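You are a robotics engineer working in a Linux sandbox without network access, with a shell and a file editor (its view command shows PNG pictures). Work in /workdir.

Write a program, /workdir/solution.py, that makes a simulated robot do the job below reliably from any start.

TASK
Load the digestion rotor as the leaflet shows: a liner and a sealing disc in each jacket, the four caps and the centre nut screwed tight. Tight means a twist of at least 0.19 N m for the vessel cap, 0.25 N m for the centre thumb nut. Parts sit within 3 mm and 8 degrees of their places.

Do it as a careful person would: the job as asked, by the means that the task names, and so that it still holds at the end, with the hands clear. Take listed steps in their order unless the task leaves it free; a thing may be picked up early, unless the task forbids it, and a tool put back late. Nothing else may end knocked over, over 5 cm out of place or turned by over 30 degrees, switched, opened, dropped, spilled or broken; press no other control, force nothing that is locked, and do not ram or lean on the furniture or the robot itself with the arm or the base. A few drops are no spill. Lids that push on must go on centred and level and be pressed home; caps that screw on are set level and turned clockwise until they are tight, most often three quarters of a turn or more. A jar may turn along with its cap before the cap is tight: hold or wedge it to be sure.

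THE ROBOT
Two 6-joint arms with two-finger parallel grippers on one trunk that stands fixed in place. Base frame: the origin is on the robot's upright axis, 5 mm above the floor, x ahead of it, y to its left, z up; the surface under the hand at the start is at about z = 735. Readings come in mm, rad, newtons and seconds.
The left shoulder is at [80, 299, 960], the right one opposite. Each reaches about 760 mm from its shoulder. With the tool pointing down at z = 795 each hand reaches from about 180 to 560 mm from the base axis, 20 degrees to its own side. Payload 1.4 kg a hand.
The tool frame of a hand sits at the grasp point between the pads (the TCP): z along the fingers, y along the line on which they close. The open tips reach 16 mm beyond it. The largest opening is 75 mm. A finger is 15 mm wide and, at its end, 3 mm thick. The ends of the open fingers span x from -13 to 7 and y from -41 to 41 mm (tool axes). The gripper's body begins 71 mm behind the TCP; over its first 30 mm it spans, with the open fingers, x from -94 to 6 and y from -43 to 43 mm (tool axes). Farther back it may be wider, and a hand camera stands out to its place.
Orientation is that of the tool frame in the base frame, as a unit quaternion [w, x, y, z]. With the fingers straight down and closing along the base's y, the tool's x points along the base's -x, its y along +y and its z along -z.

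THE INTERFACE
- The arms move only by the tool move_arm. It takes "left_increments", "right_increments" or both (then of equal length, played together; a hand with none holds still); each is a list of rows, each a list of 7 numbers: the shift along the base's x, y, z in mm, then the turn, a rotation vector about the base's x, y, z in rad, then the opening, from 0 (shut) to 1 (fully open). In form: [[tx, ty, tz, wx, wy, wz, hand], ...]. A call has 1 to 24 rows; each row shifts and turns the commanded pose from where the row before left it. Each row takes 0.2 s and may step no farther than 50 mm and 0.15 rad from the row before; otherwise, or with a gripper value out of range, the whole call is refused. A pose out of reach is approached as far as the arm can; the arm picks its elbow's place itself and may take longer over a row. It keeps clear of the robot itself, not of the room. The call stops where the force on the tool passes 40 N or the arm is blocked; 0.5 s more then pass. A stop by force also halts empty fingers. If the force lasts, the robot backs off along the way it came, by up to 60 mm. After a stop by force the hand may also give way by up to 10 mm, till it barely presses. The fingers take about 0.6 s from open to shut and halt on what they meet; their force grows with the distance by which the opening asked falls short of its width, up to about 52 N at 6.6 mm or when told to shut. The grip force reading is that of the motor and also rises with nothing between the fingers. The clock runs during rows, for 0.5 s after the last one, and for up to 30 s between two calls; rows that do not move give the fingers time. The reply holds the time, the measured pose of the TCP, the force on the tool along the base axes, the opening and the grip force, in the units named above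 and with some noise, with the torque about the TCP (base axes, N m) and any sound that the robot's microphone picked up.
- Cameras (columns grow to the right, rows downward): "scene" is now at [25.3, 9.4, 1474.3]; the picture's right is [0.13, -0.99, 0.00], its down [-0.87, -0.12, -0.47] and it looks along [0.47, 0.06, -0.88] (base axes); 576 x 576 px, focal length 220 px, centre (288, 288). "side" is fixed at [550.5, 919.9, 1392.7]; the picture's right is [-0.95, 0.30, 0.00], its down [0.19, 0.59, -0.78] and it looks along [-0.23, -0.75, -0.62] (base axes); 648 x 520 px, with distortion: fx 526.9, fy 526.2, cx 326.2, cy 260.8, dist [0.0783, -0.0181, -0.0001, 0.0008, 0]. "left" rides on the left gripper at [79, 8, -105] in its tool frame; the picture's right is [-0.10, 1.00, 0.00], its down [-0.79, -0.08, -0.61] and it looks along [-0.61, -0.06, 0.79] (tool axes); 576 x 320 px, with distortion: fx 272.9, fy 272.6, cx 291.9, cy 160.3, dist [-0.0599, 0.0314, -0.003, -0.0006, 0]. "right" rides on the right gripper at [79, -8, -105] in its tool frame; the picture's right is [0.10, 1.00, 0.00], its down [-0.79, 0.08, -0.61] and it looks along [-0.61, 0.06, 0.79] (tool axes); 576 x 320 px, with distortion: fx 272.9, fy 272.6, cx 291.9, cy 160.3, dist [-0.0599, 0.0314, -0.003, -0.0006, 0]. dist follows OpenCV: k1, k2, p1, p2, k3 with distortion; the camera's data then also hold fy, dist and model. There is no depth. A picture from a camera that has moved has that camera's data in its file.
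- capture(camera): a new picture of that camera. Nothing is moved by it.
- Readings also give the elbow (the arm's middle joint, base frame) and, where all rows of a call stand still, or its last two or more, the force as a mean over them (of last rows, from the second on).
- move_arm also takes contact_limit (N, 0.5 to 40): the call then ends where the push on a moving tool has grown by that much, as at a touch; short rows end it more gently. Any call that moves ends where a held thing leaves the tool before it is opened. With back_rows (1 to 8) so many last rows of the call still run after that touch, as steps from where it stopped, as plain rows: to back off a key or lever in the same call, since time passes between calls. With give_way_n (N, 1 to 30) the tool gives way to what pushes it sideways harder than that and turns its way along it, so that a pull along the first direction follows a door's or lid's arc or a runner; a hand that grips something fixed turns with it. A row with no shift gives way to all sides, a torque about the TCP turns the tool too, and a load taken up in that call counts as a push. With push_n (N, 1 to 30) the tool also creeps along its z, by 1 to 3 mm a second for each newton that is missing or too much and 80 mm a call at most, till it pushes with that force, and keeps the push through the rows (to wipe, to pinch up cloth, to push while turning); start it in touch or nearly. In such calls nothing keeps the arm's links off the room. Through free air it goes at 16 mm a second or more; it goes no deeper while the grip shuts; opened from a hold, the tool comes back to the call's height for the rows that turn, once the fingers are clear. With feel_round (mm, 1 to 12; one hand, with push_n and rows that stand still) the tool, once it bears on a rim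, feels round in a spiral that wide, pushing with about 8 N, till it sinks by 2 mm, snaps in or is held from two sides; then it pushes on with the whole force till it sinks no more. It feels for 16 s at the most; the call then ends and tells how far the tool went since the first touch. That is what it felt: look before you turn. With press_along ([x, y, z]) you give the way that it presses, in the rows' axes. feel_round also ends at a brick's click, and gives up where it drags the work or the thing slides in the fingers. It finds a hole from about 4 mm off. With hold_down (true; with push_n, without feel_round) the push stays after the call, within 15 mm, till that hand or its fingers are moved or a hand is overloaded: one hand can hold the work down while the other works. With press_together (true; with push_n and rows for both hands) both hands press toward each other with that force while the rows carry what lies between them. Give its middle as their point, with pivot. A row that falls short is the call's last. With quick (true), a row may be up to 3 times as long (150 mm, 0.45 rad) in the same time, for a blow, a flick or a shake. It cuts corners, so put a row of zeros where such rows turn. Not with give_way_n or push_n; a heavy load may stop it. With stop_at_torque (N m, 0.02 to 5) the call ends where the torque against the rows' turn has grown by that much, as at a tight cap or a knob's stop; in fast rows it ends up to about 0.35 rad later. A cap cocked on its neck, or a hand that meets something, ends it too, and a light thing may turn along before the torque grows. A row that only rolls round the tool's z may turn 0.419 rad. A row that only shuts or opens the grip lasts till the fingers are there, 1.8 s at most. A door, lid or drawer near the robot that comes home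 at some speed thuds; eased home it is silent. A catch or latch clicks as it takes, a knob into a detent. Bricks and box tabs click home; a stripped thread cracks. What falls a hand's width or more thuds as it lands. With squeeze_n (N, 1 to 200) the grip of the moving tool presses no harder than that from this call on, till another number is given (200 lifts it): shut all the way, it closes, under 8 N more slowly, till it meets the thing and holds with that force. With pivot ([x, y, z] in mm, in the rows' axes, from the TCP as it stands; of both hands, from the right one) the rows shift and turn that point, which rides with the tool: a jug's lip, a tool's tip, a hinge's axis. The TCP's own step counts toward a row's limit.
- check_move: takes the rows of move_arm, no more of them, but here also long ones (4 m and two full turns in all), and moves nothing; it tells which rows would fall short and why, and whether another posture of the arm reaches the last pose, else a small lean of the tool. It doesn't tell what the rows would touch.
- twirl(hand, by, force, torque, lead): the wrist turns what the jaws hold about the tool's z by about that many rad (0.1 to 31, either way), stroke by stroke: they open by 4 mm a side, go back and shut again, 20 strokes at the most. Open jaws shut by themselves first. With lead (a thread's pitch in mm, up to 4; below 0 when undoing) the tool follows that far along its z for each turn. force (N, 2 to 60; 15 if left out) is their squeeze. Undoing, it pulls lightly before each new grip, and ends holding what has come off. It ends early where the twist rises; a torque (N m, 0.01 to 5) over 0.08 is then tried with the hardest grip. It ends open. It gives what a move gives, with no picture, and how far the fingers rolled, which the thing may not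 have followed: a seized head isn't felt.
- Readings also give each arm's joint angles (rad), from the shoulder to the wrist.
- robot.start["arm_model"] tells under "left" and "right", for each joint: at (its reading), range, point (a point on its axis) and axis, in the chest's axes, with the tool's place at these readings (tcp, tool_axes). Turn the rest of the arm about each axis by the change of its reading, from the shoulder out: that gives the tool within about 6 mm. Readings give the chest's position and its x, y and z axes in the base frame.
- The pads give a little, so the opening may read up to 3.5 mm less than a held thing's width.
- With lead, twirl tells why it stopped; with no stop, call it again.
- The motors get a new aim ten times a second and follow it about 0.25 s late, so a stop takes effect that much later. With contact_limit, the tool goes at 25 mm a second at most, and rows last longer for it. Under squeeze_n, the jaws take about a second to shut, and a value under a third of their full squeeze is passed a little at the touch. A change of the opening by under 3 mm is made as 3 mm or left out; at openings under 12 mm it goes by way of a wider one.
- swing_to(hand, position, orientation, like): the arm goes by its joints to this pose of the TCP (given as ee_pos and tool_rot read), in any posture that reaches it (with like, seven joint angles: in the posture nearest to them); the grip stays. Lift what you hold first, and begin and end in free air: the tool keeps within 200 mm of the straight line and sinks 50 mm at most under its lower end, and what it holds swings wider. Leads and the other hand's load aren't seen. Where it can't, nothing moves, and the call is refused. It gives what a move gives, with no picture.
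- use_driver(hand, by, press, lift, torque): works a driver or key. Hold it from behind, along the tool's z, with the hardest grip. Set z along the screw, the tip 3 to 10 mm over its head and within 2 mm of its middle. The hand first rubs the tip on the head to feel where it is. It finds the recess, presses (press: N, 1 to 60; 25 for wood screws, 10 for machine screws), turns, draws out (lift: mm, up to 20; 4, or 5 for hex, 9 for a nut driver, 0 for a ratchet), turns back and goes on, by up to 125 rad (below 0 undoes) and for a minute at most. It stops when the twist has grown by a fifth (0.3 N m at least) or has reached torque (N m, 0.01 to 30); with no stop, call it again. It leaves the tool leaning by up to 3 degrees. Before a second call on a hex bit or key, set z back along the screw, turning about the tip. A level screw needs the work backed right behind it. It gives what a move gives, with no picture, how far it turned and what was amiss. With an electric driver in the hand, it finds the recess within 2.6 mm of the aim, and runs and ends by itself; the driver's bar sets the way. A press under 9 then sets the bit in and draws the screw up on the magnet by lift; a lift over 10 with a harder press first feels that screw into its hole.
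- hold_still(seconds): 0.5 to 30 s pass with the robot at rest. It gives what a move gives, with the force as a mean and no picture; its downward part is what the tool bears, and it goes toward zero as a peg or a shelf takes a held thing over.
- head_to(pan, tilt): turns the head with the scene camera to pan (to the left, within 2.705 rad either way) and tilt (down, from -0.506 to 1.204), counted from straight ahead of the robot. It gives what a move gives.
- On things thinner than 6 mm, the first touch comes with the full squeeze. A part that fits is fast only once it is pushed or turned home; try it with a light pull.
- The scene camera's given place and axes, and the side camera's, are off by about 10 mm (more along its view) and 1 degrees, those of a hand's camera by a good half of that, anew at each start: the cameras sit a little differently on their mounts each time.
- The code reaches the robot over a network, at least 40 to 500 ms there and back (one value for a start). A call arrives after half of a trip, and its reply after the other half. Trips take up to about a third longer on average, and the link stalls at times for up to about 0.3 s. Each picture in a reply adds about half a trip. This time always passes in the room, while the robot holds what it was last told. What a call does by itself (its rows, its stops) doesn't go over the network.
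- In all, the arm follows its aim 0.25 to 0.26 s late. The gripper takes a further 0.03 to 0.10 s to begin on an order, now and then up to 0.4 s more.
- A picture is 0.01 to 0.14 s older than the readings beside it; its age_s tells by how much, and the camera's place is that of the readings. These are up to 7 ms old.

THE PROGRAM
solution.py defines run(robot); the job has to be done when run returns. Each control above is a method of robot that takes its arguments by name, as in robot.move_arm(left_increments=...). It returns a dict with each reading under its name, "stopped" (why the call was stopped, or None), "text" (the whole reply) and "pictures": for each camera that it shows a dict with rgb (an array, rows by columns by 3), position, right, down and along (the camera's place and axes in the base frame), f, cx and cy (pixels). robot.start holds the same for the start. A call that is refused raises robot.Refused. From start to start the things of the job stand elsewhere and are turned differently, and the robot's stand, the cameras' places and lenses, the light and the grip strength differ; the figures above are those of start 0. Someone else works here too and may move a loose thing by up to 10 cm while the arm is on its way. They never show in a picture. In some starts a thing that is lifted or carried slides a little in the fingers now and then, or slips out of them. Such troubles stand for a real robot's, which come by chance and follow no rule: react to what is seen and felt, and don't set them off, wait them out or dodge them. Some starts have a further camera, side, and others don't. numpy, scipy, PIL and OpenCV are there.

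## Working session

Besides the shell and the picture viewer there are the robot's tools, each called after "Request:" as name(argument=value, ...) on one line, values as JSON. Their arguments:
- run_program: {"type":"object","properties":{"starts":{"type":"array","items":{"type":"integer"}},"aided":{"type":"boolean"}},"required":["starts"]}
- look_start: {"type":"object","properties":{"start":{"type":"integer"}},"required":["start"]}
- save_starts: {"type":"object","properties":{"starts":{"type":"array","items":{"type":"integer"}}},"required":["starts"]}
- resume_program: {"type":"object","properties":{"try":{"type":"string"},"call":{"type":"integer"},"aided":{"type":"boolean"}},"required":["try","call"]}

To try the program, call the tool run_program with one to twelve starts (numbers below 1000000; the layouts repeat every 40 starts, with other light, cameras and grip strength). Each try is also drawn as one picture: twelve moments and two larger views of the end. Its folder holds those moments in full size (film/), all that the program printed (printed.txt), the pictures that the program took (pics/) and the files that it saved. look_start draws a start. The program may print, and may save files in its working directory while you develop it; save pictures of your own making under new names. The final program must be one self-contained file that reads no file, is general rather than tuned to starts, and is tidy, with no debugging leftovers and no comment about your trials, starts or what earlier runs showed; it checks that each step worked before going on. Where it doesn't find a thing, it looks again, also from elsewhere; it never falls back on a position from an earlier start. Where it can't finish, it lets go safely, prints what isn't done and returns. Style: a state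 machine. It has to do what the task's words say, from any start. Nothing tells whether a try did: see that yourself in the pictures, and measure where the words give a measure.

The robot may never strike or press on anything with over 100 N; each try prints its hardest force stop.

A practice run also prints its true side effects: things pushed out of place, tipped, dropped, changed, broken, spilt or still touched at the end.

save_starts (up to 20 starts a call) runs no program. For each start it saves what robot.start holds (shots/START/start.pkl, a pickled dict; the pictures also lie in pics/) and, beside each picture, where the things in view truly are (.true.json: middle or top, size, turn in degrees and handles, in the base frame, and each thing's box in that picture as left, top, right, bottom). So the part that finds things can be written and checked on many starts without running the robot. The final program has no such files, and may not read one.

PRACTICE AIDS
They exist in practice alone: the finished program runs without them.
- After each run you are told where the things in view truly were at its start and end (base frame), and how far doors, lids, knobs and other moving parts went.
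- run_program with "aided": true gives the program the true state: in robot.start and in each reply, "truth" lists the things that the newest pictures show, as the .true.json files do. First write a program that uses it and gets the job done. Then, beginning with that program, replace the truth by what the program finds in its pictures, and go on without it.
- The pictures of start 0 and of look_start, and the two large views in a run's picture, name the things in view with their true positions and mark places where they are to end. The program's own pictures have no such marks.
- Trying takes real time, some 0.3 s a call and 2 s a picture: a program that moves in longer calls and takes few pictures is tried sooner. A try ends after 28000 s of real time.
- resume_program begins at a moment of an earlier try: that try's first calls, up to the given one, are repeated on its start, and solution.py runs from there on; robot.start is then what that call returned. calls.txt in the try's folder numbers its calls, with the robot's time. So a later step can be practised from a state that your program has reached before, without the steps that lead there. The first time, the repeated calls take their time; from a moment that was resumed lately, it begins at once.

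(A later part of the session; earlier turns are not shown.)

```bash
cd /workdir && ls runs | tail -15 && wc -l src/*.py && python dev/sm.py '046*' | head -150
```

```text
045_start221
045_start222
045_start223
046_start137
046_start177
046_start224
046_start225
046_start226
046_start227
046_start228
046_start229
046_start230
046_start231
046_start232
046_start57
   215 src/10_geometry.py
   135 src/20_belief.py
   145 src/30_things.py
   286 src/40_view.py
   466 src/50_world.py
   355 src/60_plan.py
   155 src/70_arm.py
   651 src/80_job.py
  2408 total
046_start137  SEARCH14(FLIP) J J J J L L L L350:g[down] L D D D SEARCH456 D478: D483: D486: D489: drag <a row fell short>[REC493] drag <a row fell short>[REC497] D500: drag <a row fell short>[REC504] D507: <a row fell short>[REC508] drag <a row fell short>[REC512] SEARCH515 D523: D528: D531: D534: D537: D540: D543: drag <a row fell short>[REC547] drag <a row fell short>[REC551] D554: <a row fell short>[REC555] SEARCH558 D566: D571: D574: D577: D580: D583: D586: D589: drag <a row fell short>[REC593] D596: <a row fell short>[REC597] SEARCH600 D608: D613: D616: D619: D622: D625: D628: drag <a row fell short>[REC632] D635: <a row fell short>[REC636] drag <a row fell short>[REC640] finish <Not done: 1 x sealing disc not in place, 4 x cap not in place, 1 x shield not in place, 1 >
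046_start177  SEARCH14(FLIP) drag <a row fell short>[REC24] drag <a row fell short>[REC28] drag <a row fell short>[REC32] drag <a row fell short>[REC36] drag <a row fell short>[REC40] drag <a row fell short>[REC44] drag <a row fell short>[REC48] drag <a row fell short>[REC52] drag <a row fell short>[REC56] drag <a row fell short>[REC60] drag <a row fell short>[REC64] drag <a row fell short>[REC68] drag <a row fell short>[REC72] drag <a row fell short>[REC76] J J108:gc <DROP4>[REC116] SEARCH119 J131:gcair(T z-1.8 l0.7) J160:gc <DROP9>[REC168] SEARCH171 J180:g[down] J196:g[down] J drag J260:g[down] J274:g[down] J L L342: L L374:gcaiair L406:g[down] L D D476:gca(HF)[down] D494:gca(HF)[down] D511:gca(HF)[down] D526:gca(HF)[down] D541:gca(HF)[down] D556:gca(HF)[down] D572:gca(HF)[down] D588:gca(HF)[down] D603:gca(HF)[down] D619:gca(HF)[down] D SEARCH657 D D712: D715: D718: D721: D724: D727: D730: D733: D736: D739: SEARCH742 D750: D755: D758: D761: D764: D767: D770: D773: D776: D779: SEARCH782 D790: D795: D798: D801: D804: D807: D810: D813: D816: D819: SEARCH822 drag D C869:gcairS(18.94) C939:gcairS(18.79) C1012:gcairS(18.73) C1090:gcairS(18.80) S N1188:gcairS(37.78)(T z-1.9 l1.5) finish
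046_start224  SEARCH14 J J J J L L L L D D D275:gca(HF)[down] D D319:gcair(T z-1.8 l1.1) C341:gcairS(18.76) C408:gcairS(18.79) C508:gcairS(18.72) C580:gcairS(18.89) S N705:gcairS(37.88) finish
046_start225  SEARCH14 J J J J L L L L203:g[down] L D D D D C325:gcairS(19.11) C402:gcairS(18.76) C481:gcairS(18.91) C607:gcairS(18.64) S N816:gcaiairS(38.22) finish
046_start226  SEARCH14 J J J83:gc <DROP3>[REC90] SEARCH93 J SEARCH129 J135:g[down] J150:g[down] J L L L L D D D D C351:gcairS(18.81) C419:gcairS(18.78) C510:gcairS(18.75) C584:g[down] C600:gcairS(18.77) S682: S685:gcaiaiaiaiair N752:gcairS(37.88) finish
046_start227  SEARCH14 J J J J119:gcai[down] J160:g <DROP5>[REC168] SEARCH171 J L L L L D D D D C384:gcairS(18.82) C456:gcairS(18.86) C555:gcairS(18.76) C649:gcairS(18.77) S N748:gcairS(37.83) finish
046_start228  SEARCH14 J J J76:g[down] SEARCH92 J J L L L L218:g[down] L D D D D C347:gcairS(18.95) C412:gcairS(18.78) C542:gcairS(18.76) C662:gcairS(18.99) S N759:gcairS(37.87) finish
046_start229  SEARCH14 J J J J SEARCH119 L L SEARCH165 L L D D235:gca(HF)[down] D D D C304:gcairS(18.94) C374:gcair(T z1.8 l3.4)S(18.79) C461:gcairS(18.90) C566:gcairS(18.76) S N671:gcairS(38.15) finish
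046_start230  SEARCH14 J J J J L L L L D D D D C284:gcairS(18.92)(T z-2.0 l0.5) C362:gcairS(18.76) C428:gcairS(18.92) C509:gcairS(18.84) S N622:gcairS(38.04) finish
046_start231  SEARCH14 D19:g[down] J J J J L L L L D D D D C311:gcairS(18.78) C380:gcairS(18.75) C470:gcairS(18.78) C566:g[down] C580:gcairS(19.00) S N693:gcairS(37.94) finish
046_start232  SEARCH13 J J J J100:g[down] J L L L L D D D D C319:gcairS(18.85) C389:gcairS(18.74) C482:gcairS(18.76) C579:gcairS(18.76) S N679:gcairS(37.87) finish
046_start57  SEARCH14(FLIP) J J J J L288:gcaiair L L L368:g[down] L D D D SEARCH460 D479: D484: D487: D490: drag <a row fell short>[REC494] D497: drag <a row fell short>[REC501] drag <a row fell short>[REC505] D508: drag <a row fell short>[REC512] <a row fell short>[REC514] <a row fell short>[REC516] SEARCH519 D527: D532: D535: D538: D541: D544: D547: D550: drag <a row fell short>[REC554] drag <a row fell short>[REC558] SEARCH561 D569: D574: D577: D580: D583: D586: D589: D592: D595: drag drag D C639:gcairS(18.94)(T z-1.8 l0.9) C704: SEARCH707 C711:gcairS(18.93) C783:gcairS(18.72) C858:gcairS(18.79) S N964:gcairS(37.83) finish
```

```bash
cd /workdir && cat src/60_plan.py
```

```text
# ---------------------------------------------------------------- keeping clear

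class Clutter:
    """Whatever else stands about, as far as a view from the head shows it, and what it does not show beyond the bench."""
    STEP, CORNER, SHAPE = 8.0, np.array([60.0, -960.0, 0.0]), (120, 240, 44)

    def __init__(self, world, view):
        self.bench = world.bench
        smooth = cv2.GaussianBlur(view.rgb, (0, 0), 1.0) + 6
        light, warmth = smooth[..., 1], np.log(smooth[..., 0] / smooth[..., 2])
        known = view.mask_of(world.located(), 10)
        other = ((light < 78) | (light > 172) | (abs(warmth + 0.19) > 0.17)) & (known < 0.5)
        floor = (light > 150) & (warmth < 0.04)
        heights = np.arange(self.SHAPE[2]) * self.STEP
        cells = self.CORNER + self.bench.p + self.STEP * grid(*map(np.arange, self.SHAPE[:2]), [0])
        unknown = (view.sample(0 * known, view.project(cells), 1.0) > 0.5) & (world.from_edge(cells) < -40)
        standing = np.flatnonzero(unknown | (view.sample(other.astype(np.float32), view.project(cells)) > 0.5))
        pixels = view.project(cells[standing, None] + heights[:, None] * up(1))
        filled = np.where(heights < 100, view.sample(other.astype(np.float32), pixels, 1.0),
                          view.sample((other & ~floor).astype(np.float32), pixels, 1.0)) > 0.5
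        solid = np.zeros((len(cells), len(heights)), bool)
        solid[standing] = (np.cumsum(~filled, 1) <= heights / 60) & filled
        solid = ndimage.binary_opening(solid.reshape(self.SHAPE), np.ones((2, 2, 1)))
        self.field = self.STEP * (ndimage.distance_transform_edt(~solid) - ndimage.distance_transform_edt(solid))

    def distances(self, points):
        cells = np.clip(np.rint((points - self.bench.p - self.CORNER) / self.STEP), 0, np.array(self.SHAPE) - 1)
        return self.field[tuple(cells.astype(int).T)]


class Obstacles:
    """The things as upright columns, with the bench, the robot's chest plate and the clutter."""

    def __init__(self, world, without=(), more=()):
        self.bench_z, self.clutter = world.bench.p[2], world.clutter
        columns = [*BODY_COLUMNS, *more]
        for thing in world.located():
            if thing in without or isinstance(thing.parent, Tool):
                continue
            (p, R), kind = thing.pose(), thing.kind
            if kind in (ROTOR, SHIELD):
                columns += [(*(p + R @ solid.at)[:2], solid.radius, p[2] + solid.top) for solid in kind.solids]
            else:
                shares = (0.5,) if abs(R[2, 2]) > 0.98 else (0.2, 0.5, 0.8)
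                columns += [(*(p + R[:, 2] * kind.height * share)[:2], kind.radius, top_of(thing)[2]) for share in shares]
        self.columns = np.array(columns, float)

    def clearance(self, points):
        """Distance from the nearest of the points to the nearest thing, up to 60 mm."""
        low, high = points.min(0), points.max(0)
        x, y, radius, top = self.columns.T
        near = (np.hypot(x - np.clip(x, low[0], high[0]), y - np.clip(y, low[1], high[1])) < radius + 60) & (top + 60 > low[2])
        if not near.any():
            return 60.0
        points = points[points[:, 2] < top[near].max() + 60]
        beside = np.hypot(points[:, :1] - x[near], points[:, 1:2] - y[near]) - radius[near]
        above = points[:, 2:] - top[near]
        return min(60.0, np.where((beside > 0) & (above > 0), np.hypot(beside, above), np.maximum(beside, above)).min())

    def room(self, points):
        """Distances to the things, the chest plate, the bench and the clutter."""
        return np.array([self.clearance(points), (abs(points) - CHEST_PLATE[1]).max(1).min(),
                         points[:, 2].min() - self.bench_z, self.clutter.distances(points).min() if self.clutter else 60.0])


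def carried_points(part):
    """Points on a held part, in the tool frame."""
    rims = [circle(solid.radius, z, 24 if solid.radius > 40 else 10) for solid in part.kind.solids
            for z in np.linspace(solid.bottom, solid.top, 2 + int((solid.top - solid.bottom) / 15))]
    rims += [circle(radius, 0, 16) for radius in np.arange(12, part.kind.radius - 15, 16)]
    return np.vstack(rims) @ part.R.T + part.p


def between(a, b, shift, turn):
    """Joint angles from a to b, without a, in steps that move the TCP no more than this."""
    poses = [forward(q) for q in np.linspace(a, b, 7)]
    pace = max(max(norm(p1 - p0) / shift, norm(rotv(R1 @ R0.T)) / turn) for (p0, R0), (p1, R1) in zip(poses, poses[1:]))
    count = max(1, math.ceil(max(6 * pace, abs(b - a).max() / (2 * turn))))
    return list(np.linspace(a, b, count + 1)[1:])


def route(tool, goal, shape, obstacles):
    """Corners, in joint angles, of a way to the goal that keeps the hand and its load clear."""
    start, margin = tool.q, np.array([30.0, 30.0, 30.0, 20.0])

    def place(q):
        p, R = tool.pose_at(q)
        return with_wrist(shape, q) @ R.T + p

    def raised(q, height):
        p, R = tool.pose_at(q)
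        rise = max(0.0, obstacles.bench_z + height - p[2])
        straight = tool.solve(p + up(rise), R)
        if joint_margin(straight) > 0.05 and abs(straight - q).max() < 0.8:
            return straight
        return q - np.eye(6)[1] * rise / max(300.0, apart(p, ARM_BASE[tool.side]))

    ends = [(place(q), obstacles.room(place(q))) for q in (start, goal)]

    def shortfall(corners, enough):
        worst = 0.0
        for a, b in zip([start] + corners, corners):
            for q in between(a, b, 14, 0.12):
                points = place(q)
                needed = np.min([margin] + [room - 3 + 0.15 * norm(points[0] - end[0]) for end, room in ends], 0)
                worst = max(worst, ((needed - obstacles.room(points)) * [1, 1, 1, 0.4]).max())
                if worst >= enough:
                    return worst
        return worst

    ways = [[goal]] + [[raised(start, height), raised(goal, height), goal] for height in range(110, 400, 35)]
    chance = np.random.default_rng(0)
    for height in np.tile([180, 240, 300], 8):
        a, b = raised(start, height), raised(goal, height)
        detour = (a + b) / 2 + [0, -0.2, 0.2, 0, 0, 0] + chance.normal(0, 0.2, 6)
        ways.append([a, np.clip(detour, JOINT_LOW + 0.1, JOINT_HIGH - 0.1), b, goal])
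    best, least = None, math.inf
    for corners in ways:
        lacking = shortfall(corners, least)
        if lacking < least:
            best, least = corners, lacking
        if least < 3:
            break
    return best


# ---------------------------------------------------------------- choosing grasps

YAW_STEP = PI / 24
YAWS = np.arange(48) * YAW_STEP
TILTS = np.r_[-0.6, -0.4, -0.2, np.arange(12) * 0.1]
HOVER = 42.0
DRAG_GAP, DRAG_COST = 3.0, 25.0
SLACKS, SLACK_COST = (0, -0.1, 0.1, -0.2, 0.2), 25.0    # a part let go this far off its resting lean settles by itself
SIGHT_LINE = np.linspace([79, 0, -105], [12, 0, 5], 10)

# The hand, tilt and yaw to take a part by, and its seat or else a spot on the bench.
# laying: the tool's yaw and tilt at that spot, if the part cannot be stood upright there.
# dragging: the tool's pose from the part's top, if the part is not lifted but drawn there.
# bank: how far the tool is turned about the axis of a lying part to take it.
Plan = namedtuple('Plan', 'cost part side tilt yaw seat spot laying dragging bank', defaults=(None,) * 8 + (0.0,))
NO_PLAN = Plan(math.inf)


def cheapest(plans):
    return min(plans, key=lambda plan: plan.cost, default=NO_PLAN)


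def pick_gap(kind):
    return kind.width + 20


def release_gap(kind):
    return kind.width + 10


def low_view(kind):
    """The cost of each tilt at which the hand's camera hardly sees the held part's foot and its seat."""
    return lack(0.5 if kind.height > 50 else 0.65, TILTS[:, None], 0.12)


def grip_place(part):
    """The point of a part that is to come between the fingertips."""
    (p, R), kind = part.pose(), part.kind
    return p + R[:, 2] * (kind.grip if R[2, 2] > -0.7 else max(kind.body.bottom + 0.5, kind.height / 2))


def lack(value, wanted, scale):
    return (np.maximum(0, wanted - value) / scale) ** 2


def posture_cost(tool, p, R, shape, obstacles, rise):
    """How awkward it is to come straight down by the rise to this pose; infinite if it cannot be done."""
    q = tool.solve(p, R)
    if joint_margin(q) < 0.03:
        return math.inf
    margin = min(joint_margin(q), joint_margin(tool.solve(p + up(rise), R)))
    if margin < 0.03:
        return math.inf
    shape = with_wrist(shape, q)
    points = shape @ R.T + p
    things, plate, bench, clutter = obstacles.room(points)
    least = min(things, points[shape[:, 2] < -30, 2].min() - obstacles.bench_z)
    if least < 2.5 or plate < -4 or bench < -1:
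        return math.inf
    blind = (obstacles.room(SIGHT_LINE @ R.T + p)[:2] < 6) @ [2, 12]
    return lack(least, 16, 5) + lack(plate, 16, 5) + min(12, lack(clutter, 16, 8)) + blind + \
        lack(margin, 0.25, 0.12) + lack(q[2], 1.0, 0.35) + 0.5 * q[4] ** 4 + 0.15 * q[5] ** 2 + 10 * tool.trouble_at(q)


def posture_costs(world, place, gap, obstacles, rise, tilts=TILTS, yaws=YAWS, bank=0.0, ahead=0.0):
    """The cost of having a place, or a point so far ahead of it, between the fingertips, by hand, tilt and yaw."""
    costs, shape = np.full((2, len(tilts), len(yaws)), math.inf), hand_points(gap)
    for s, t, y in np.ndindex(costs.shape):
        point = place + ahead * rz(yaws[y])[:, 0]
        offset = point - ARM_BASE[SIDES[s]]
        if norm(offset[:2]) < 560 + 290 * math.hypot(tilts[t], bank) and abs(wrap(yaws[y] - bearing(offset))) < 2.6:
            R = tool_axes(yaws[y], tilts[t], bank)
            costs[s, t, y] = posture_cost(world.tools[SIDES[s]], point - R @ GRIP_POINT, R, shape, obstacles, rise)
    return costs


def best_pair(taking, putting, turn=None):
    """Cheapest hand, tilt and yaw to take a part by; turn is what it must be turned by, up to sixths of a turn."""
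    if turn is None:
        later = putting.min(2, keepdims=True)
    else:
        first, sixth = math.floor(turn / YAW_STEP), len(YAWS) // 6
        putting = np.maximum(putting, np.roll(putting, -1, 2))
        later = np.min([np.roll(putting, -first - sixth * k, 2) for k in range(6)], 0)
    total = taking + later + 4 * (TILTS[:, None] - 0.4) ** 2
    s, t, y = np.unravel_index(total.argmin(), total.shape)
    return total.min(), SIDES[s], TILTS[t], YAWS[y]


def free_spots(world, part, count):
    """A few places of the bench, well apart and best first, where the part may be set down."""
    spots = grid(np.arange(250, 620, 15), np.arange(-480, 481, 15), [world.bench.p[2]])
    spots = spots[world.from_edge(spots) > 55 + part.kind.radius]
    x, y, radius, _ = Obstacles(world, [part]).columns.T
    space = np.minimum((np.hypot(spots[:, :1] - x, spots[:, 1:2] - y) - radius).min(1), world.clutter.distances(spots))
    space = space - part.kind.radius
    remote = np.hypot(spots[:, 0] - 350, spots[:, 1]) + 4 * np.maximum(0, 310 - spots[:, 0])
    merit = np.where(space > 25, np.minimum(space, 70) - 0.1 * remote, -math.inf)
    chosen = []
    while len(chosen) < count and merit.max() > -math.inf:
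        chosen.append(spots[merit.argmax()])
        merit[norm(spots - chosen[-1]) < 90] = -math.inf
    return chosen


def bench_costs(world, part, point, *angles):
    return posture_costs(world, point, pick_gap(part.kind), Obstacles(world, [part]), HOVER, *angles)


def plan_relay(world, part, taking, putting):
    """How to set a part down where it can be taken again for one of its seats."""
    plans = []
    for spot in free_spots(world, part, 5):
        relay = bench_costs(world, part, spot + up(part.kind.grip))
        cost, side, tilt, yaw = best_pair(taking, relay)
        onward = min(best_pair(relay, put)[0] for put in putting)
        plans.append(Plan(cost + onward + 4, part, side, tilt, yaw, spot=spot))
    return cheapest(plans)


def plan_righting(world, part, handicap, laid):
    """How to stand a fallen part up, or else how to lay it so that this can be done next; it has been laid so often."""
    kind, R, step = part.kind, part.pose()[1], PI / 32
    tilts, yaws, inverted = np.arange(-11, 14) * step, YAWS[::2], R[2, 2] < -0.7
    first_yaws = yaws if inverted else bearing(R[:, 2]) + np.array([0, PI])
    banks = np.zeros(1) if inverted else np.arange(-4, 5) * 0.12
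    taking = np.array([bench_costs(world, part, grip_place(part), tilts, first_yaws, bank) + 25 * bank ** 2 for bank in banks])
    banks, taking, plans = banks[taking.argmin(0)], taking.min(0) + handicap, []
    lowering = lean(R) - (PI / 2 if inverted else kind.lying)

    def after(costs, turn):
        """The costs of letting go when the tool has been tilted on by about this much, by the tilt that it began with."""
        costs = np.pad(costs, ((0, 0), (1, 1), (0, 0)), constant_values=math.inf)
        return np.min([costs.take(np.arange(len(tilts)) + 1 + round((turn + slack) / step), 1, mode='clip') +
                       SLACK_COST * abs(slack) for slack in SLACKS], 0)

    for spot in free_spots(world, part, 5):
        # The sense is 1 where the part's top points ahead of the hand, and -1 where it points back.
        standing = bench_costs(world, part, spot + up(kind.grip), tilts, yaws).min(2, keepdims=True)
        flat = {sense: bench_costs(world, part, spot + up(kind.radius), tilts, yaws, 0, sense * (kind.grip - kind.height / 2))
                for sense in (1, -1)}
        again = {sense: (flat[sense] + after(standing, sense * kind.lying)).min((0, 1)) for sense in flat}
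        detour = 4 + laid * (3 + 2 * (apart(spot, part.centre()) < 60))
        for way, sense in enumerate(flat):
            raising = after(standing, sense * lean(R))
            laying = after(flat[sense], sense * lowering) + np.minimum(again[sense], np.roll(again[-sense], len(yaws) // 2))
            for s, t, y in np.argwhere(taking < math.inf):
                if inverted or y == way:
                    plan = Plan(taking[s, t, y], part, SIDES[s], tilts[t], first_yaws[y], None, spot, bank=banks[s, t, y])
                    plans += [plan._replace(cost=plan.cost + raising[s, t, 0]),
                              plan._replace(cost=plan.cost + laying[s, t].min() + detour,
                                            laying=(yaws[laying[s, t].argmin()], tilts[t] + sense * lowering))]
    return cheapest(plans)


def top_of(part):
    return part.centre() + up(extent(part.kind, part.pose()[1][2, 2]))


def plan_dragging(world, part, handicap=0):
    """How to draw a part that the fingers cannot get round to a better spot, with the shut fingertips on its top."""
    obstacles, shape, top = Obstacles(world, [part]), hand_points(DRAG_GAP), top_of(part)
    fingers, best = shape[shape[:, 2] > -30], NO_PLAN

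    def awkwardness(spot, side):
        track = np.linspace(top, spot, 4)[1:] * [1, 1, 0] + world.bench.p
        space = min(*obstacles.room(track)[[0, 1, 3]], world.from_edge(track)[-1]) - part.kind.radius
        return apart(spot, ARM_BASE[side] + [300, 0, 0]) + lack(space, 25, 3)

    for side, tool in world.tools.items():
        spots = sorted(((awkwardness(spot, side), spot) for spot in top + circle(60, 0, 16)), key=lambda pair: pair[0])[:3]
        for skew, tilt, roll in grid((-0.5, -0.2, 0, 0.2, 0.5), np.arange(-14, 28) * 0.05, np.arange(-12, 13) * 0.16):
            R = tool_axes(bearing(top - ARM_BASE[side]) + skew, tilt) @ rz(roll)
            heights = fingers @ R[2]
            tip = fingers[heights < heights.min() + 2].mean(0)
            if tip[2] < 10 or posture_cost(tool, top - R @ tip, R, shape, obstacles, 25) >= best.cost:
                continue
            for effort, spot in spots:
                for share in (0.5, 0.25, 0):    # a part drawn by its far side does not tip over
                    offset = unit(top - spot) * share * part.kind.solids[-1].radius - R @ tip
                    first, last = (posture_cost(tool, point + offset, R, shape, obstacles, 25) for point in (top, spot))
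                    cost = first + 0.3 * last + abs(tilt) + 30 * (0.5 - share) + 0.1 * (effort - spots[0][0])
                    if cost < best.cost:
                        best = Plan(cost, part, side, tilt, tool_yaw(R), spot=spot, dragging=(offset, R))
    return best._replace(cost=best.cost + DRAG_COST + handicap)


def longest_run(flags):
    """First index and length of the longest run of true flags round a circle."""
    best, length = (0, 0), 0
    for index, flag in enumerate(np.tile(flags, 2)):
        length = length + 1 if flag else 0
        if length > best[1]:
            best = (index - length + 1, length)
    return best


def best_stroke(costs, side):
    """The hand, the tilt and the range of yaws with which to turn something about the vertical."""
    choices = []
    for limit in (7, 15, 40):
        for s, t in np.ndindex(costs.shape[:2]):
            first, count = longest_run(costs[s, t] < limit)
            if count > 2:
                cost = 60 / (count - 1) + 0.4 * np.roll(costs[s, t], -first)[:count].mean() + 0.5 * (SIDES[s] != side) + limit
                choices.append((cost, SIDES[s], TILTS[t], first * YAW_STEP, (first + count - 1) * YAW_STEP))
    if not choices:
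        raise Stopped('there is no room to turn the hand')
    return min(choices)[1:]


def viewing_angles(world, sides, target, skew, axis):
    """A hand and its joint angles to look at a point from a safe distance, askew to an axis or else to the arm's line."""
    obstacles, sight, shape = Obstacles(world), np.array([-0.36, 0.0, 0.93]), hand_points(FULL_GAP)
    choices = grid(range(len(sides)), np.arange(-4, 5) * 0.4, np.arange(-5, 4) * 0.2 + 0.1, (270, 320, 380))
    lines = np.array([bearing(target - ARM_BASE[side]) for side in sides])[choices[:, 0].astype(int)]
    errors = choices - [0, 0, 0.3, 270]
    errors[:, 1] -= skew if axis is None else wrap(bearing(axis) + skew - lines, PI)
    choices[:, 1] += lines
    for index, yaw, tilt, distance in choices[np.argsort(abs(errors) @ [0.7, 1, 1.5, 0.006])]:
        side, R = sides[int(index)], tool_axes(yaw, tilt)
        p = target - R @ (distance * sight + world.cameras[side].p)
        q, line = world.tools[side].solve(p, R), target - np.linspace(110, distance, 8)[:, None] * (R @ sight)
        if joint_margin(q) > 0.08 and world.tools[side].trouble_at(q) < 0.2 and (obstacles.room(line)[:2] > [0, 35]).all() and \
                (obstacles.room(with_wrist(shape, q) @ R.T + p) > [45, 45, 120, 30]).all():
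            return side, q
    return None, None
```

```bash
cd /workdir && sed -n 1,340p src/80_job.py
```

```text
# ---------------------------------------------------------------- the job

# A place for one part: the thing that takes it, and the foot of the seated part in that thing's frame.
Seat = namedtuple('Seat', 'kind base foot')
Thread = namedtuple('Thread', 'angle length torque')
SKEWS = (0.0, 0.8, -0.8)     # directions to look from, one after another
THREADS = {CAP.name: Thread(6 * PI, 7.5, 0.19), NUT.name: Thread(12.16 * PI, 7.6, 0.25)}


class Job:
    """The state machine: each state is a method that returns the next state."""

    def __init__(self, robot):
        self.robot, self.world = robot, World(robot.start)
        self.arms = {}
        self.arms.update({side: Arm(robot, self.world, side, self.arms) for side in SIDES})
        self.arm = self.arms['left']
        self.plan = None
        self.tight = set()
        self.turned = 0.0           # how far the cap or nut in work has been turned
        self.found = 0              # how many things the last search left located
        self.setbacks = Counter()   # by part and state
        self.failed = []            # plans that did not work, and where the part was then

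    def run(self):
        state = self.survey
        while state:
            try:
                state = state()
            except (Stopped, self.robot.Refused) as trouble:
                print('A move did not go through:', trouble)
                state = self.recover if self.may_retry(None, 'move', 40) else \
                    self.finish if self.may_retry(None, 'finish', 3) else self.report

    # ---- looking

    def use(self, side):
        if side != self.arm.side:
            self.arm.park()
        self.arm = self.arms[side]
        return self.arm

    def glance(self):
        return self.world.observe('scene', self.robot.capture(camera='scene')['pictures']['scene'])

    def overview(self):
        for arm in self.arms.values():
            arm.park()
        return self.glance()

    def look_at(self, target, skew=0.0, sides=None, axis=None):
        sides = sides or sorted(SIDES, key=lambda side: side != self.arm.side)
        side, q = viewing_angles(self.world, sides, target, skew, axis)
        if side is None:
            return None
        arm = self.use(side)
        arm.gap = FULL_GAP
        arm.travel(q)
        return arm.look()

    def look_past(self, p, R):
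        """Look at the rotor from beside this pose, at which the held shield would hide it."""
        arm, obstacles = self.arm, Obstacles(self.world)
        places = p + 120 * R[:, 1], p - 120 * R[:, 1]
        shape = np.vstack([hand_points(arm.tool.gap), carried_points(arm.held())])
        costs = [posture_cost(arm.tool, place, R, shape, obstacles, 0) + 0.02 * apart(place, arm.tool.pose()[0]) for place in places]
        if min(costs) < math.inf:
            arm.reach(places[np.argmin(costs)], R)
            arm.look()

    def dismiss(self, part):
        self.world.dismissed += [] if part.certain else [(part.kind, part.centre())]
        part.parent = None

    def lose(self, part):
        """Note that a part has fallen or toppled at about its place."""
        self.world.falls[part.kind.name] = part.centre()
        part.put(None, *part.pose(), np.zeros(6))

    def find_in(self, view):
        """Find missing parts in a view, and look more closely at those that may be something else."""
        world = self.world
        for _ in range(30):
            world.find_missing(view)
            part = next((part for part in world.parts if part.parent is world.bench and not part.certain), None)
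            if part is None:
                break
            skew = SKEWS[world.dismissals(part.kind, part.centre()) % 3]
            view = self.look_at(part.centre(), skew, axis=part.R[:, 2] if part.lying() else None)
            if view and part.seen_in is view and part.lying():
                world.find_ends(view, part)
            if not part.certain:
                self.dismiss(part)

    # ---- planning

    def may_retry(self, part, step, limit):
        self.setbacks[part, step] += 1
        return self.setbacks[part, step] <= limit

    def note_failure(self):
        self.failed.append((self.plan, self.plan.part.centre()))

    def failures(self, part, within=math.inf):
        return [plan for plan, place in self.failed if plan.part is part and apart(place, part.centre()) < within]

    def taking_costs(self, part):
        costs = bench_costs(self.world, part, grip_place(part)) + 3 * len(self.failures(part, 20))
        for plan in self.failures(part):
            likeness = np.exp(-(wrap(YAWS - plan.yaw) / 0.5) ** 2 - ((TILTS[:, None] - plan.tilt) / 0.3) ** 2)
            costs[SIDES.index(plan.side)] += 3 * likeness
        return costs

    def seated(self, kind, base=None):
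        return [part for part in self.world.parts
                if part.kind is kind and isinstance(part.parent, Thing) and base in (None, part.parent)]

    def slack(self):
        return [part for part in self.seated(CAP) + self.seated(NUT) if part not in self.tight]

    def open_seats(self, kind):
        rotor = self.world.rotor
        if kind is JACKET:
            return [Seat(kind, rotor, socket + up(kind.seat)) for socket in SOCKETS
                    if all(apart(socket, jacket.p) > 20 for jacket in self.seated(JACKET))]
        bases, floor = ([rotor], 0) if kind.count == 1 else (self.seated(JACKET), JACKET.seat)
        return [Seat(kind, base, up(kind.seat - floor)) for base in bases if not self.seated(kind, base)]

    def around(self, kind, base):
        """The obstacles for a hand that works on a part of this kind: all but the stack that the part is on."""
        stack = [part for part in self.world.loose(kind) if part.perched()]
        if base is not self.world.rotor:
            stack += [base] + [part for part in self.world.parts if part.parent is base]
        elif kind is not JACKET:
            stack += [base] + self.seated(kind)
        return Obstacles(self.world, stack)

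    @staticmethod
    def place_of(seat):
        p, R = seat.base.pose()
        mouth = p + R @ (seat.foot + up(seat.kind.entry - seat.kind.seat))
        return mouth - up(seat.kind.entry - seat.kind.seat)

    def make_plan(self, parts, seats):
        """The cheapest way to bring one of the upright parts to one of the seats, if need be by way of the bench."""
        world, kind = self.world, parts[0].kind
        taking = [self.taking_costs(part) for part in parts]
        putting = [posture_costs(world, self.place_of(seat) + up(kind.grip), release_gap(kind),
                                 self.around(kind, seat.base), kind.entry - kind.seat + 22) + low_view(kind) for seat in seats]
        plans = []
        for part, take in zip(parts, taking):
            turn = bearing(world.rotor.R[:, 0]) - bearing(part.R[:, 0]) if part.flats_known else None
            for seat, put in zip(seats, putting):
                cost, side, tilt, yaw = best_pair(take, put, turn)
                plans.append(Plan(cost + (side != self.arm.side), part, side, tilt, yaw, seat))
        if min(plan.cost for plan in plans) > 6:
            part, take = min(zip(parts, taking), key=lambda pair: pair[1].min())
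            plans.append(plan_relay(world, part, take, putting))
        return cheapest(plans)

    def plan_aside(self, part):
        return plan_relay(self.world, part, self.taking_costs(part), [low_view(part.kind)[None]])

    def plan_ahead(self):
        """How to bring out, while there is still room, a part that the loaded rotor would shut in."""
        world, (middle, _) = self.world, self.world.rotor.pose()
        loaded = Obstacles(world, world.parts, [(*middle[:2], SHIELD.radius, middle[2] + SHIELD.seat)])
        for part in world.parts:
            if part.parent is world.bench and part.upright() and apart(part.p, middle) < 300 and \
                    posture_costs(world, grip_place(part), pick_gap(part.kind), loaded, HOVER).min() > 15:
                plan = self.plan_aside(part)
                plan = plan if plan.cost < DRAG_COST else cheapest([plan, plan_dragging(world, part)])
                if plan.cost < math.inf and self.may_retry(part, 'ahead', 14):
                    return plan
        return NO_PLAN

    def plan_taking(self, parts):
        """How to seat one of the parts, or else how to stand one up."""
        upright = [part for part in parts if part.upright()]
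        plans = [self.make_plan(upright, self.open_seats(parts[0].kind))] if upright else []
        if cheapest(plans).cost > DRAG_COST:
            plans += [plan_righting(self.world, part, 7 * len(self.failures(part, 20)), self.setbacks[part, 'laid'])
                      for part in parts if part not in upright]
        return cheapest(plans)

    def plan_clearing(self, part):
        """How to set aside a neighbour that is in the way of taking a part."""
        bench = self.world.bench
        neighbours = [other for other in self.world.parts if other is not part and other.parent is bench and
                      other.upright() and apart(other.p, part.centre()) < other.kind.radius + other.kind.height + 45]
        plans = [self.plan_aside(other) for other in neighbours if self.setbacks[other, 'set down'] < 3]
        plan = cheapest([plan._replace(cost=0.3 * plan.cost + 0.1 * apart(plan.part.p, part.centre()))
                         for plan in plans if plan.part])
        if plan.cost == math.inf:
            return NO_PLAN
        for other in neighbours:
            other.parent = None
        onward = self.plan_taking([part]).cost
        for other in neighbours:
            other.parent = bench
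        return plan._replace(cost=plan.cost + onward)

    def plan_step(self, kind):
        """How to take the next part of a kind, or else how to make room for that."""
        parts = [part for part in self.world.loose(kind)
                 if len(self.failures(part)) < 10 and self.setbacks[part, 'set down'] < 25]
        parts = [part for part in parts if part.perched()] or parts
        plans = [self.plan_taking(parts)] if parts else []
        if cheapest(plans).cost > 20:
            plans += [self.plan_clearing(part) for part in parts]
        if cheapest(plans).cost > DRAG_COST:
            plans += [plan_dragging(self.world, part, 4 * self.setbacks[part, 'drag'])
                      for part in parts if part.p[2] < 50 and self.setbacks[part, 'drag'] < 20]
        return cheapest(plans)

    def upright_tilt(self):
        """The tilt of the tool at which its part is upright."""
        axis = self.arm.held().R[:, 2]
        return math.atan2(-axis[0], -axis[2])

    def holding_pose(self, foot, yaw):
        """The pose of the tool, at this yaw, that holds its part upright with the foot there."""
        part, R = self.arm.held(), tool_axes(yaw, self.upright_tilt())
        R = swing(R @ part.R[:, 2], up(1)) @ R
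        return foot - R @ part.p, R

    def leaving_pose(self, spot, R):
        """The pose of the tool, with these axes, at which its part touches the bench with its middle over a spot."""
        part = self.arm.held()
        axis = R @ part.R[:, 2]
        return spot + up(extent(part.kind, -axis[2])) - axis * part.kind.height / 2 - R @ part.p, R

    def plan_leaving(self):
        """A spot and the tool's axes to leave its part with: as planned, or else upright, or else as it was taken."""
        world, plan, part = self.world, self.plan, self.arm.held()
        spots = ([] if plan.spot is None else [plan.spot]) + free_spots(world, part, 12)
        ways = ([plan.laying] if plan.laying else []) + [(None, self.upright_tilt()), (None, plan.tilt)]
        obstacles, shape = Obstacles(world), hand_points(pick_gap(part.kind))
        least, best = math.inf, (np.r_[part.centre()[:2], world.bench.p[2]], self.arm.tool.pose()[1])
        for rank, ((wanted, tilt), spot) in enumerate(itertools.product(ways, spots)):
            for slack, yaw in grid(SLACKS, YAWS) if least > 2 * rank + 10 else []:
                R = tool_axes(yaw, tilt + slack)
                cost = posture_cost(self.arm.tool, *self.leaving_pose(spot, R), shape, obstacles, HOVER)
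                cost += 2 * rank + SLACK_COST * abs(slack) + (0 if wanted is None else 8 * abs(wrap(yaw - wanted)))
                if cost < least:
                    least, best = cost, (spot, R)
        return best

    def matching_yaw(self, yaw):
        """The nearest yaw of the tool at which a held jacket's flats match the sockets'."""
        part = self.arm.held()
        if part.kind is not JACKET or not self.plan.seat:
            return yaw
        flats = self.holding_pose(np.zeros(3), yaw)[1] @ part.R[:, 0]
        return yaw + wrap(bearing(self.world.rotor.R[:, 0]) - bearing(flats), PI / 3)

    def best_holding_yaw(self, foot, obstacles, rise):
        shape = hand_points(release_gap(self.arm.held().kind))
        yaws = {round(wrap(self.matching_yaw(yaw)), 4) for yaw in YAWS}
        cost, yaw = min((posture_cost(self.arm.tool, *self.holding_pose(foot, yaw), shape, obstacles, rise), yaw)
                        for yaw in yaws)
        return yaw if cost < math.inf else None

    def over_seat(self, height):
        """The pose that holds the part over its seat; after two misses the aim is varied in a spiral."""
        misses = self.setbacks[self.plan.part, 'insert']
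        shift = rz(2.4 * misses) @ [1.5 * math.sqrt(max(0, misses - 1)), 0, height]
        return self.holding_pose(self.place_of(self.plan.seat) + shift, self.matching_yaw(self.plan.yaw))

    def height_over_seat(self):
        return self.plan.part.pose()[0][2] - self.place_of(self.plan.seat)[2]

    def touched_rotor(self, hard=1.0):
        self.world.rotor.loosen(hard * np.array([.5, .5, 0, 0, 0, .01]))

    def misfit(self, foot, allowed):
        """Look at the part just let go: how far it is from sitting level with its foot there. None if no view shows it."""
        world, part, base = self.world, self.plan.part, self.plan.seat.base
        R, middle = rz(bearing(part.pose_in(base)[1][:, 0])), part.centre()
        part.put(world.bench, *part.pose_in(world.bench), [3, 3, 4, .06, .06, .05])
        for skew in (None, *SKEWS[::-1]):
            view = self.arm.look() if skew is None else self.look_at(middle, skew)
            if view and (world.find_seated(view, part, base, foot, R) or part.seen_in is view):
                p, axes = part.pose_in(base)
                misfit = max(p[2] - foot[2], 22 * lean(axes), 0.4 * apart(p, foot))
                if misfit < allowed:
                    part.put(base, foot, R, [.3, .3, .1, 0, 0, .02] if base is world.rotor else np.zeros(6))
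                return misfit
        return None

    def take_back(self, lost=False):
        """Count a part that does not sit in its seat as loose, or as lost."""
        part, bench = self.plan.part, self.world.bench
        part.put(bench, *part.pose_in(bench), [2, 2, 2, .05, .05, .05])
        if lost:
            self.lose(part)
        self.note_failure()
        return self.choose

    def give_up(self, kind):
        """Forget the loose parts of a kind, of which none can be taken, and search for others."""
        world = self.world
        world.falls.setdefault(kind.name, world.rotor.p)
        world.dismissed = 3 * [(kind, part.centre()) for part in world.loose(kind)]
        for part in world.loose(kind):
            part.parent = None
        self.failed.clear()
        return self.search

    def turn(self, target):
        """Turn the seated cap or nut stroke by stroke until it has been turned so far clockwise in all.

        True if the twist has stopped the hand twice running before that."""
        part, seat, kind = self.plan.part, self.plan.seat, self.plan.part.kind
        thread, sense, stops = THREADS[kind.name], np.sign(target - self.turned), 0
        lowest = self.place_of(seat) + up(kind.grip - thread.length)
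        costs = posture_costs(self.world, lowest, release_gap(kind), self.around(kind, seat.base), 35)
        side, tilt, low, high = best_stroke(costs, self.arm.side)
        arm, middle = self.use(side), (low + high) / 2

        def pose(yaw, rise=0.0):
            R = tool_axes(yaw, tilt)
            return grip_place(part) + up(rise - 1) - R @ GRIP_POINT, R

        def arc(start, end, step, rise=0.0):
            yaws = np.linspace(start, end, math.ceil(abs(end - start) / step) + 1)[1:]
            path = [arm.tool.solve(*pose(yaw, rise)) for yaw in yaws]
            if any(q is None for q in path):
                raise Stopped('the stroke is out of reach')
            return path

        def yaw_now():
            return middle + wrap(tool_yaw(arm.tool.pose()[1]) - middle)

        arm.gap = release_gap(kind)
        arm.reach(*pose(middle, 28))
        arm.look()
        if arm.off_by(*pose(middle, 28), GRIP_POINT) > 20:
            raise Stopped('the rotor has moved')
        arm.settle(*pose(middle, 28), GRIP_POINT, 3.5)
```

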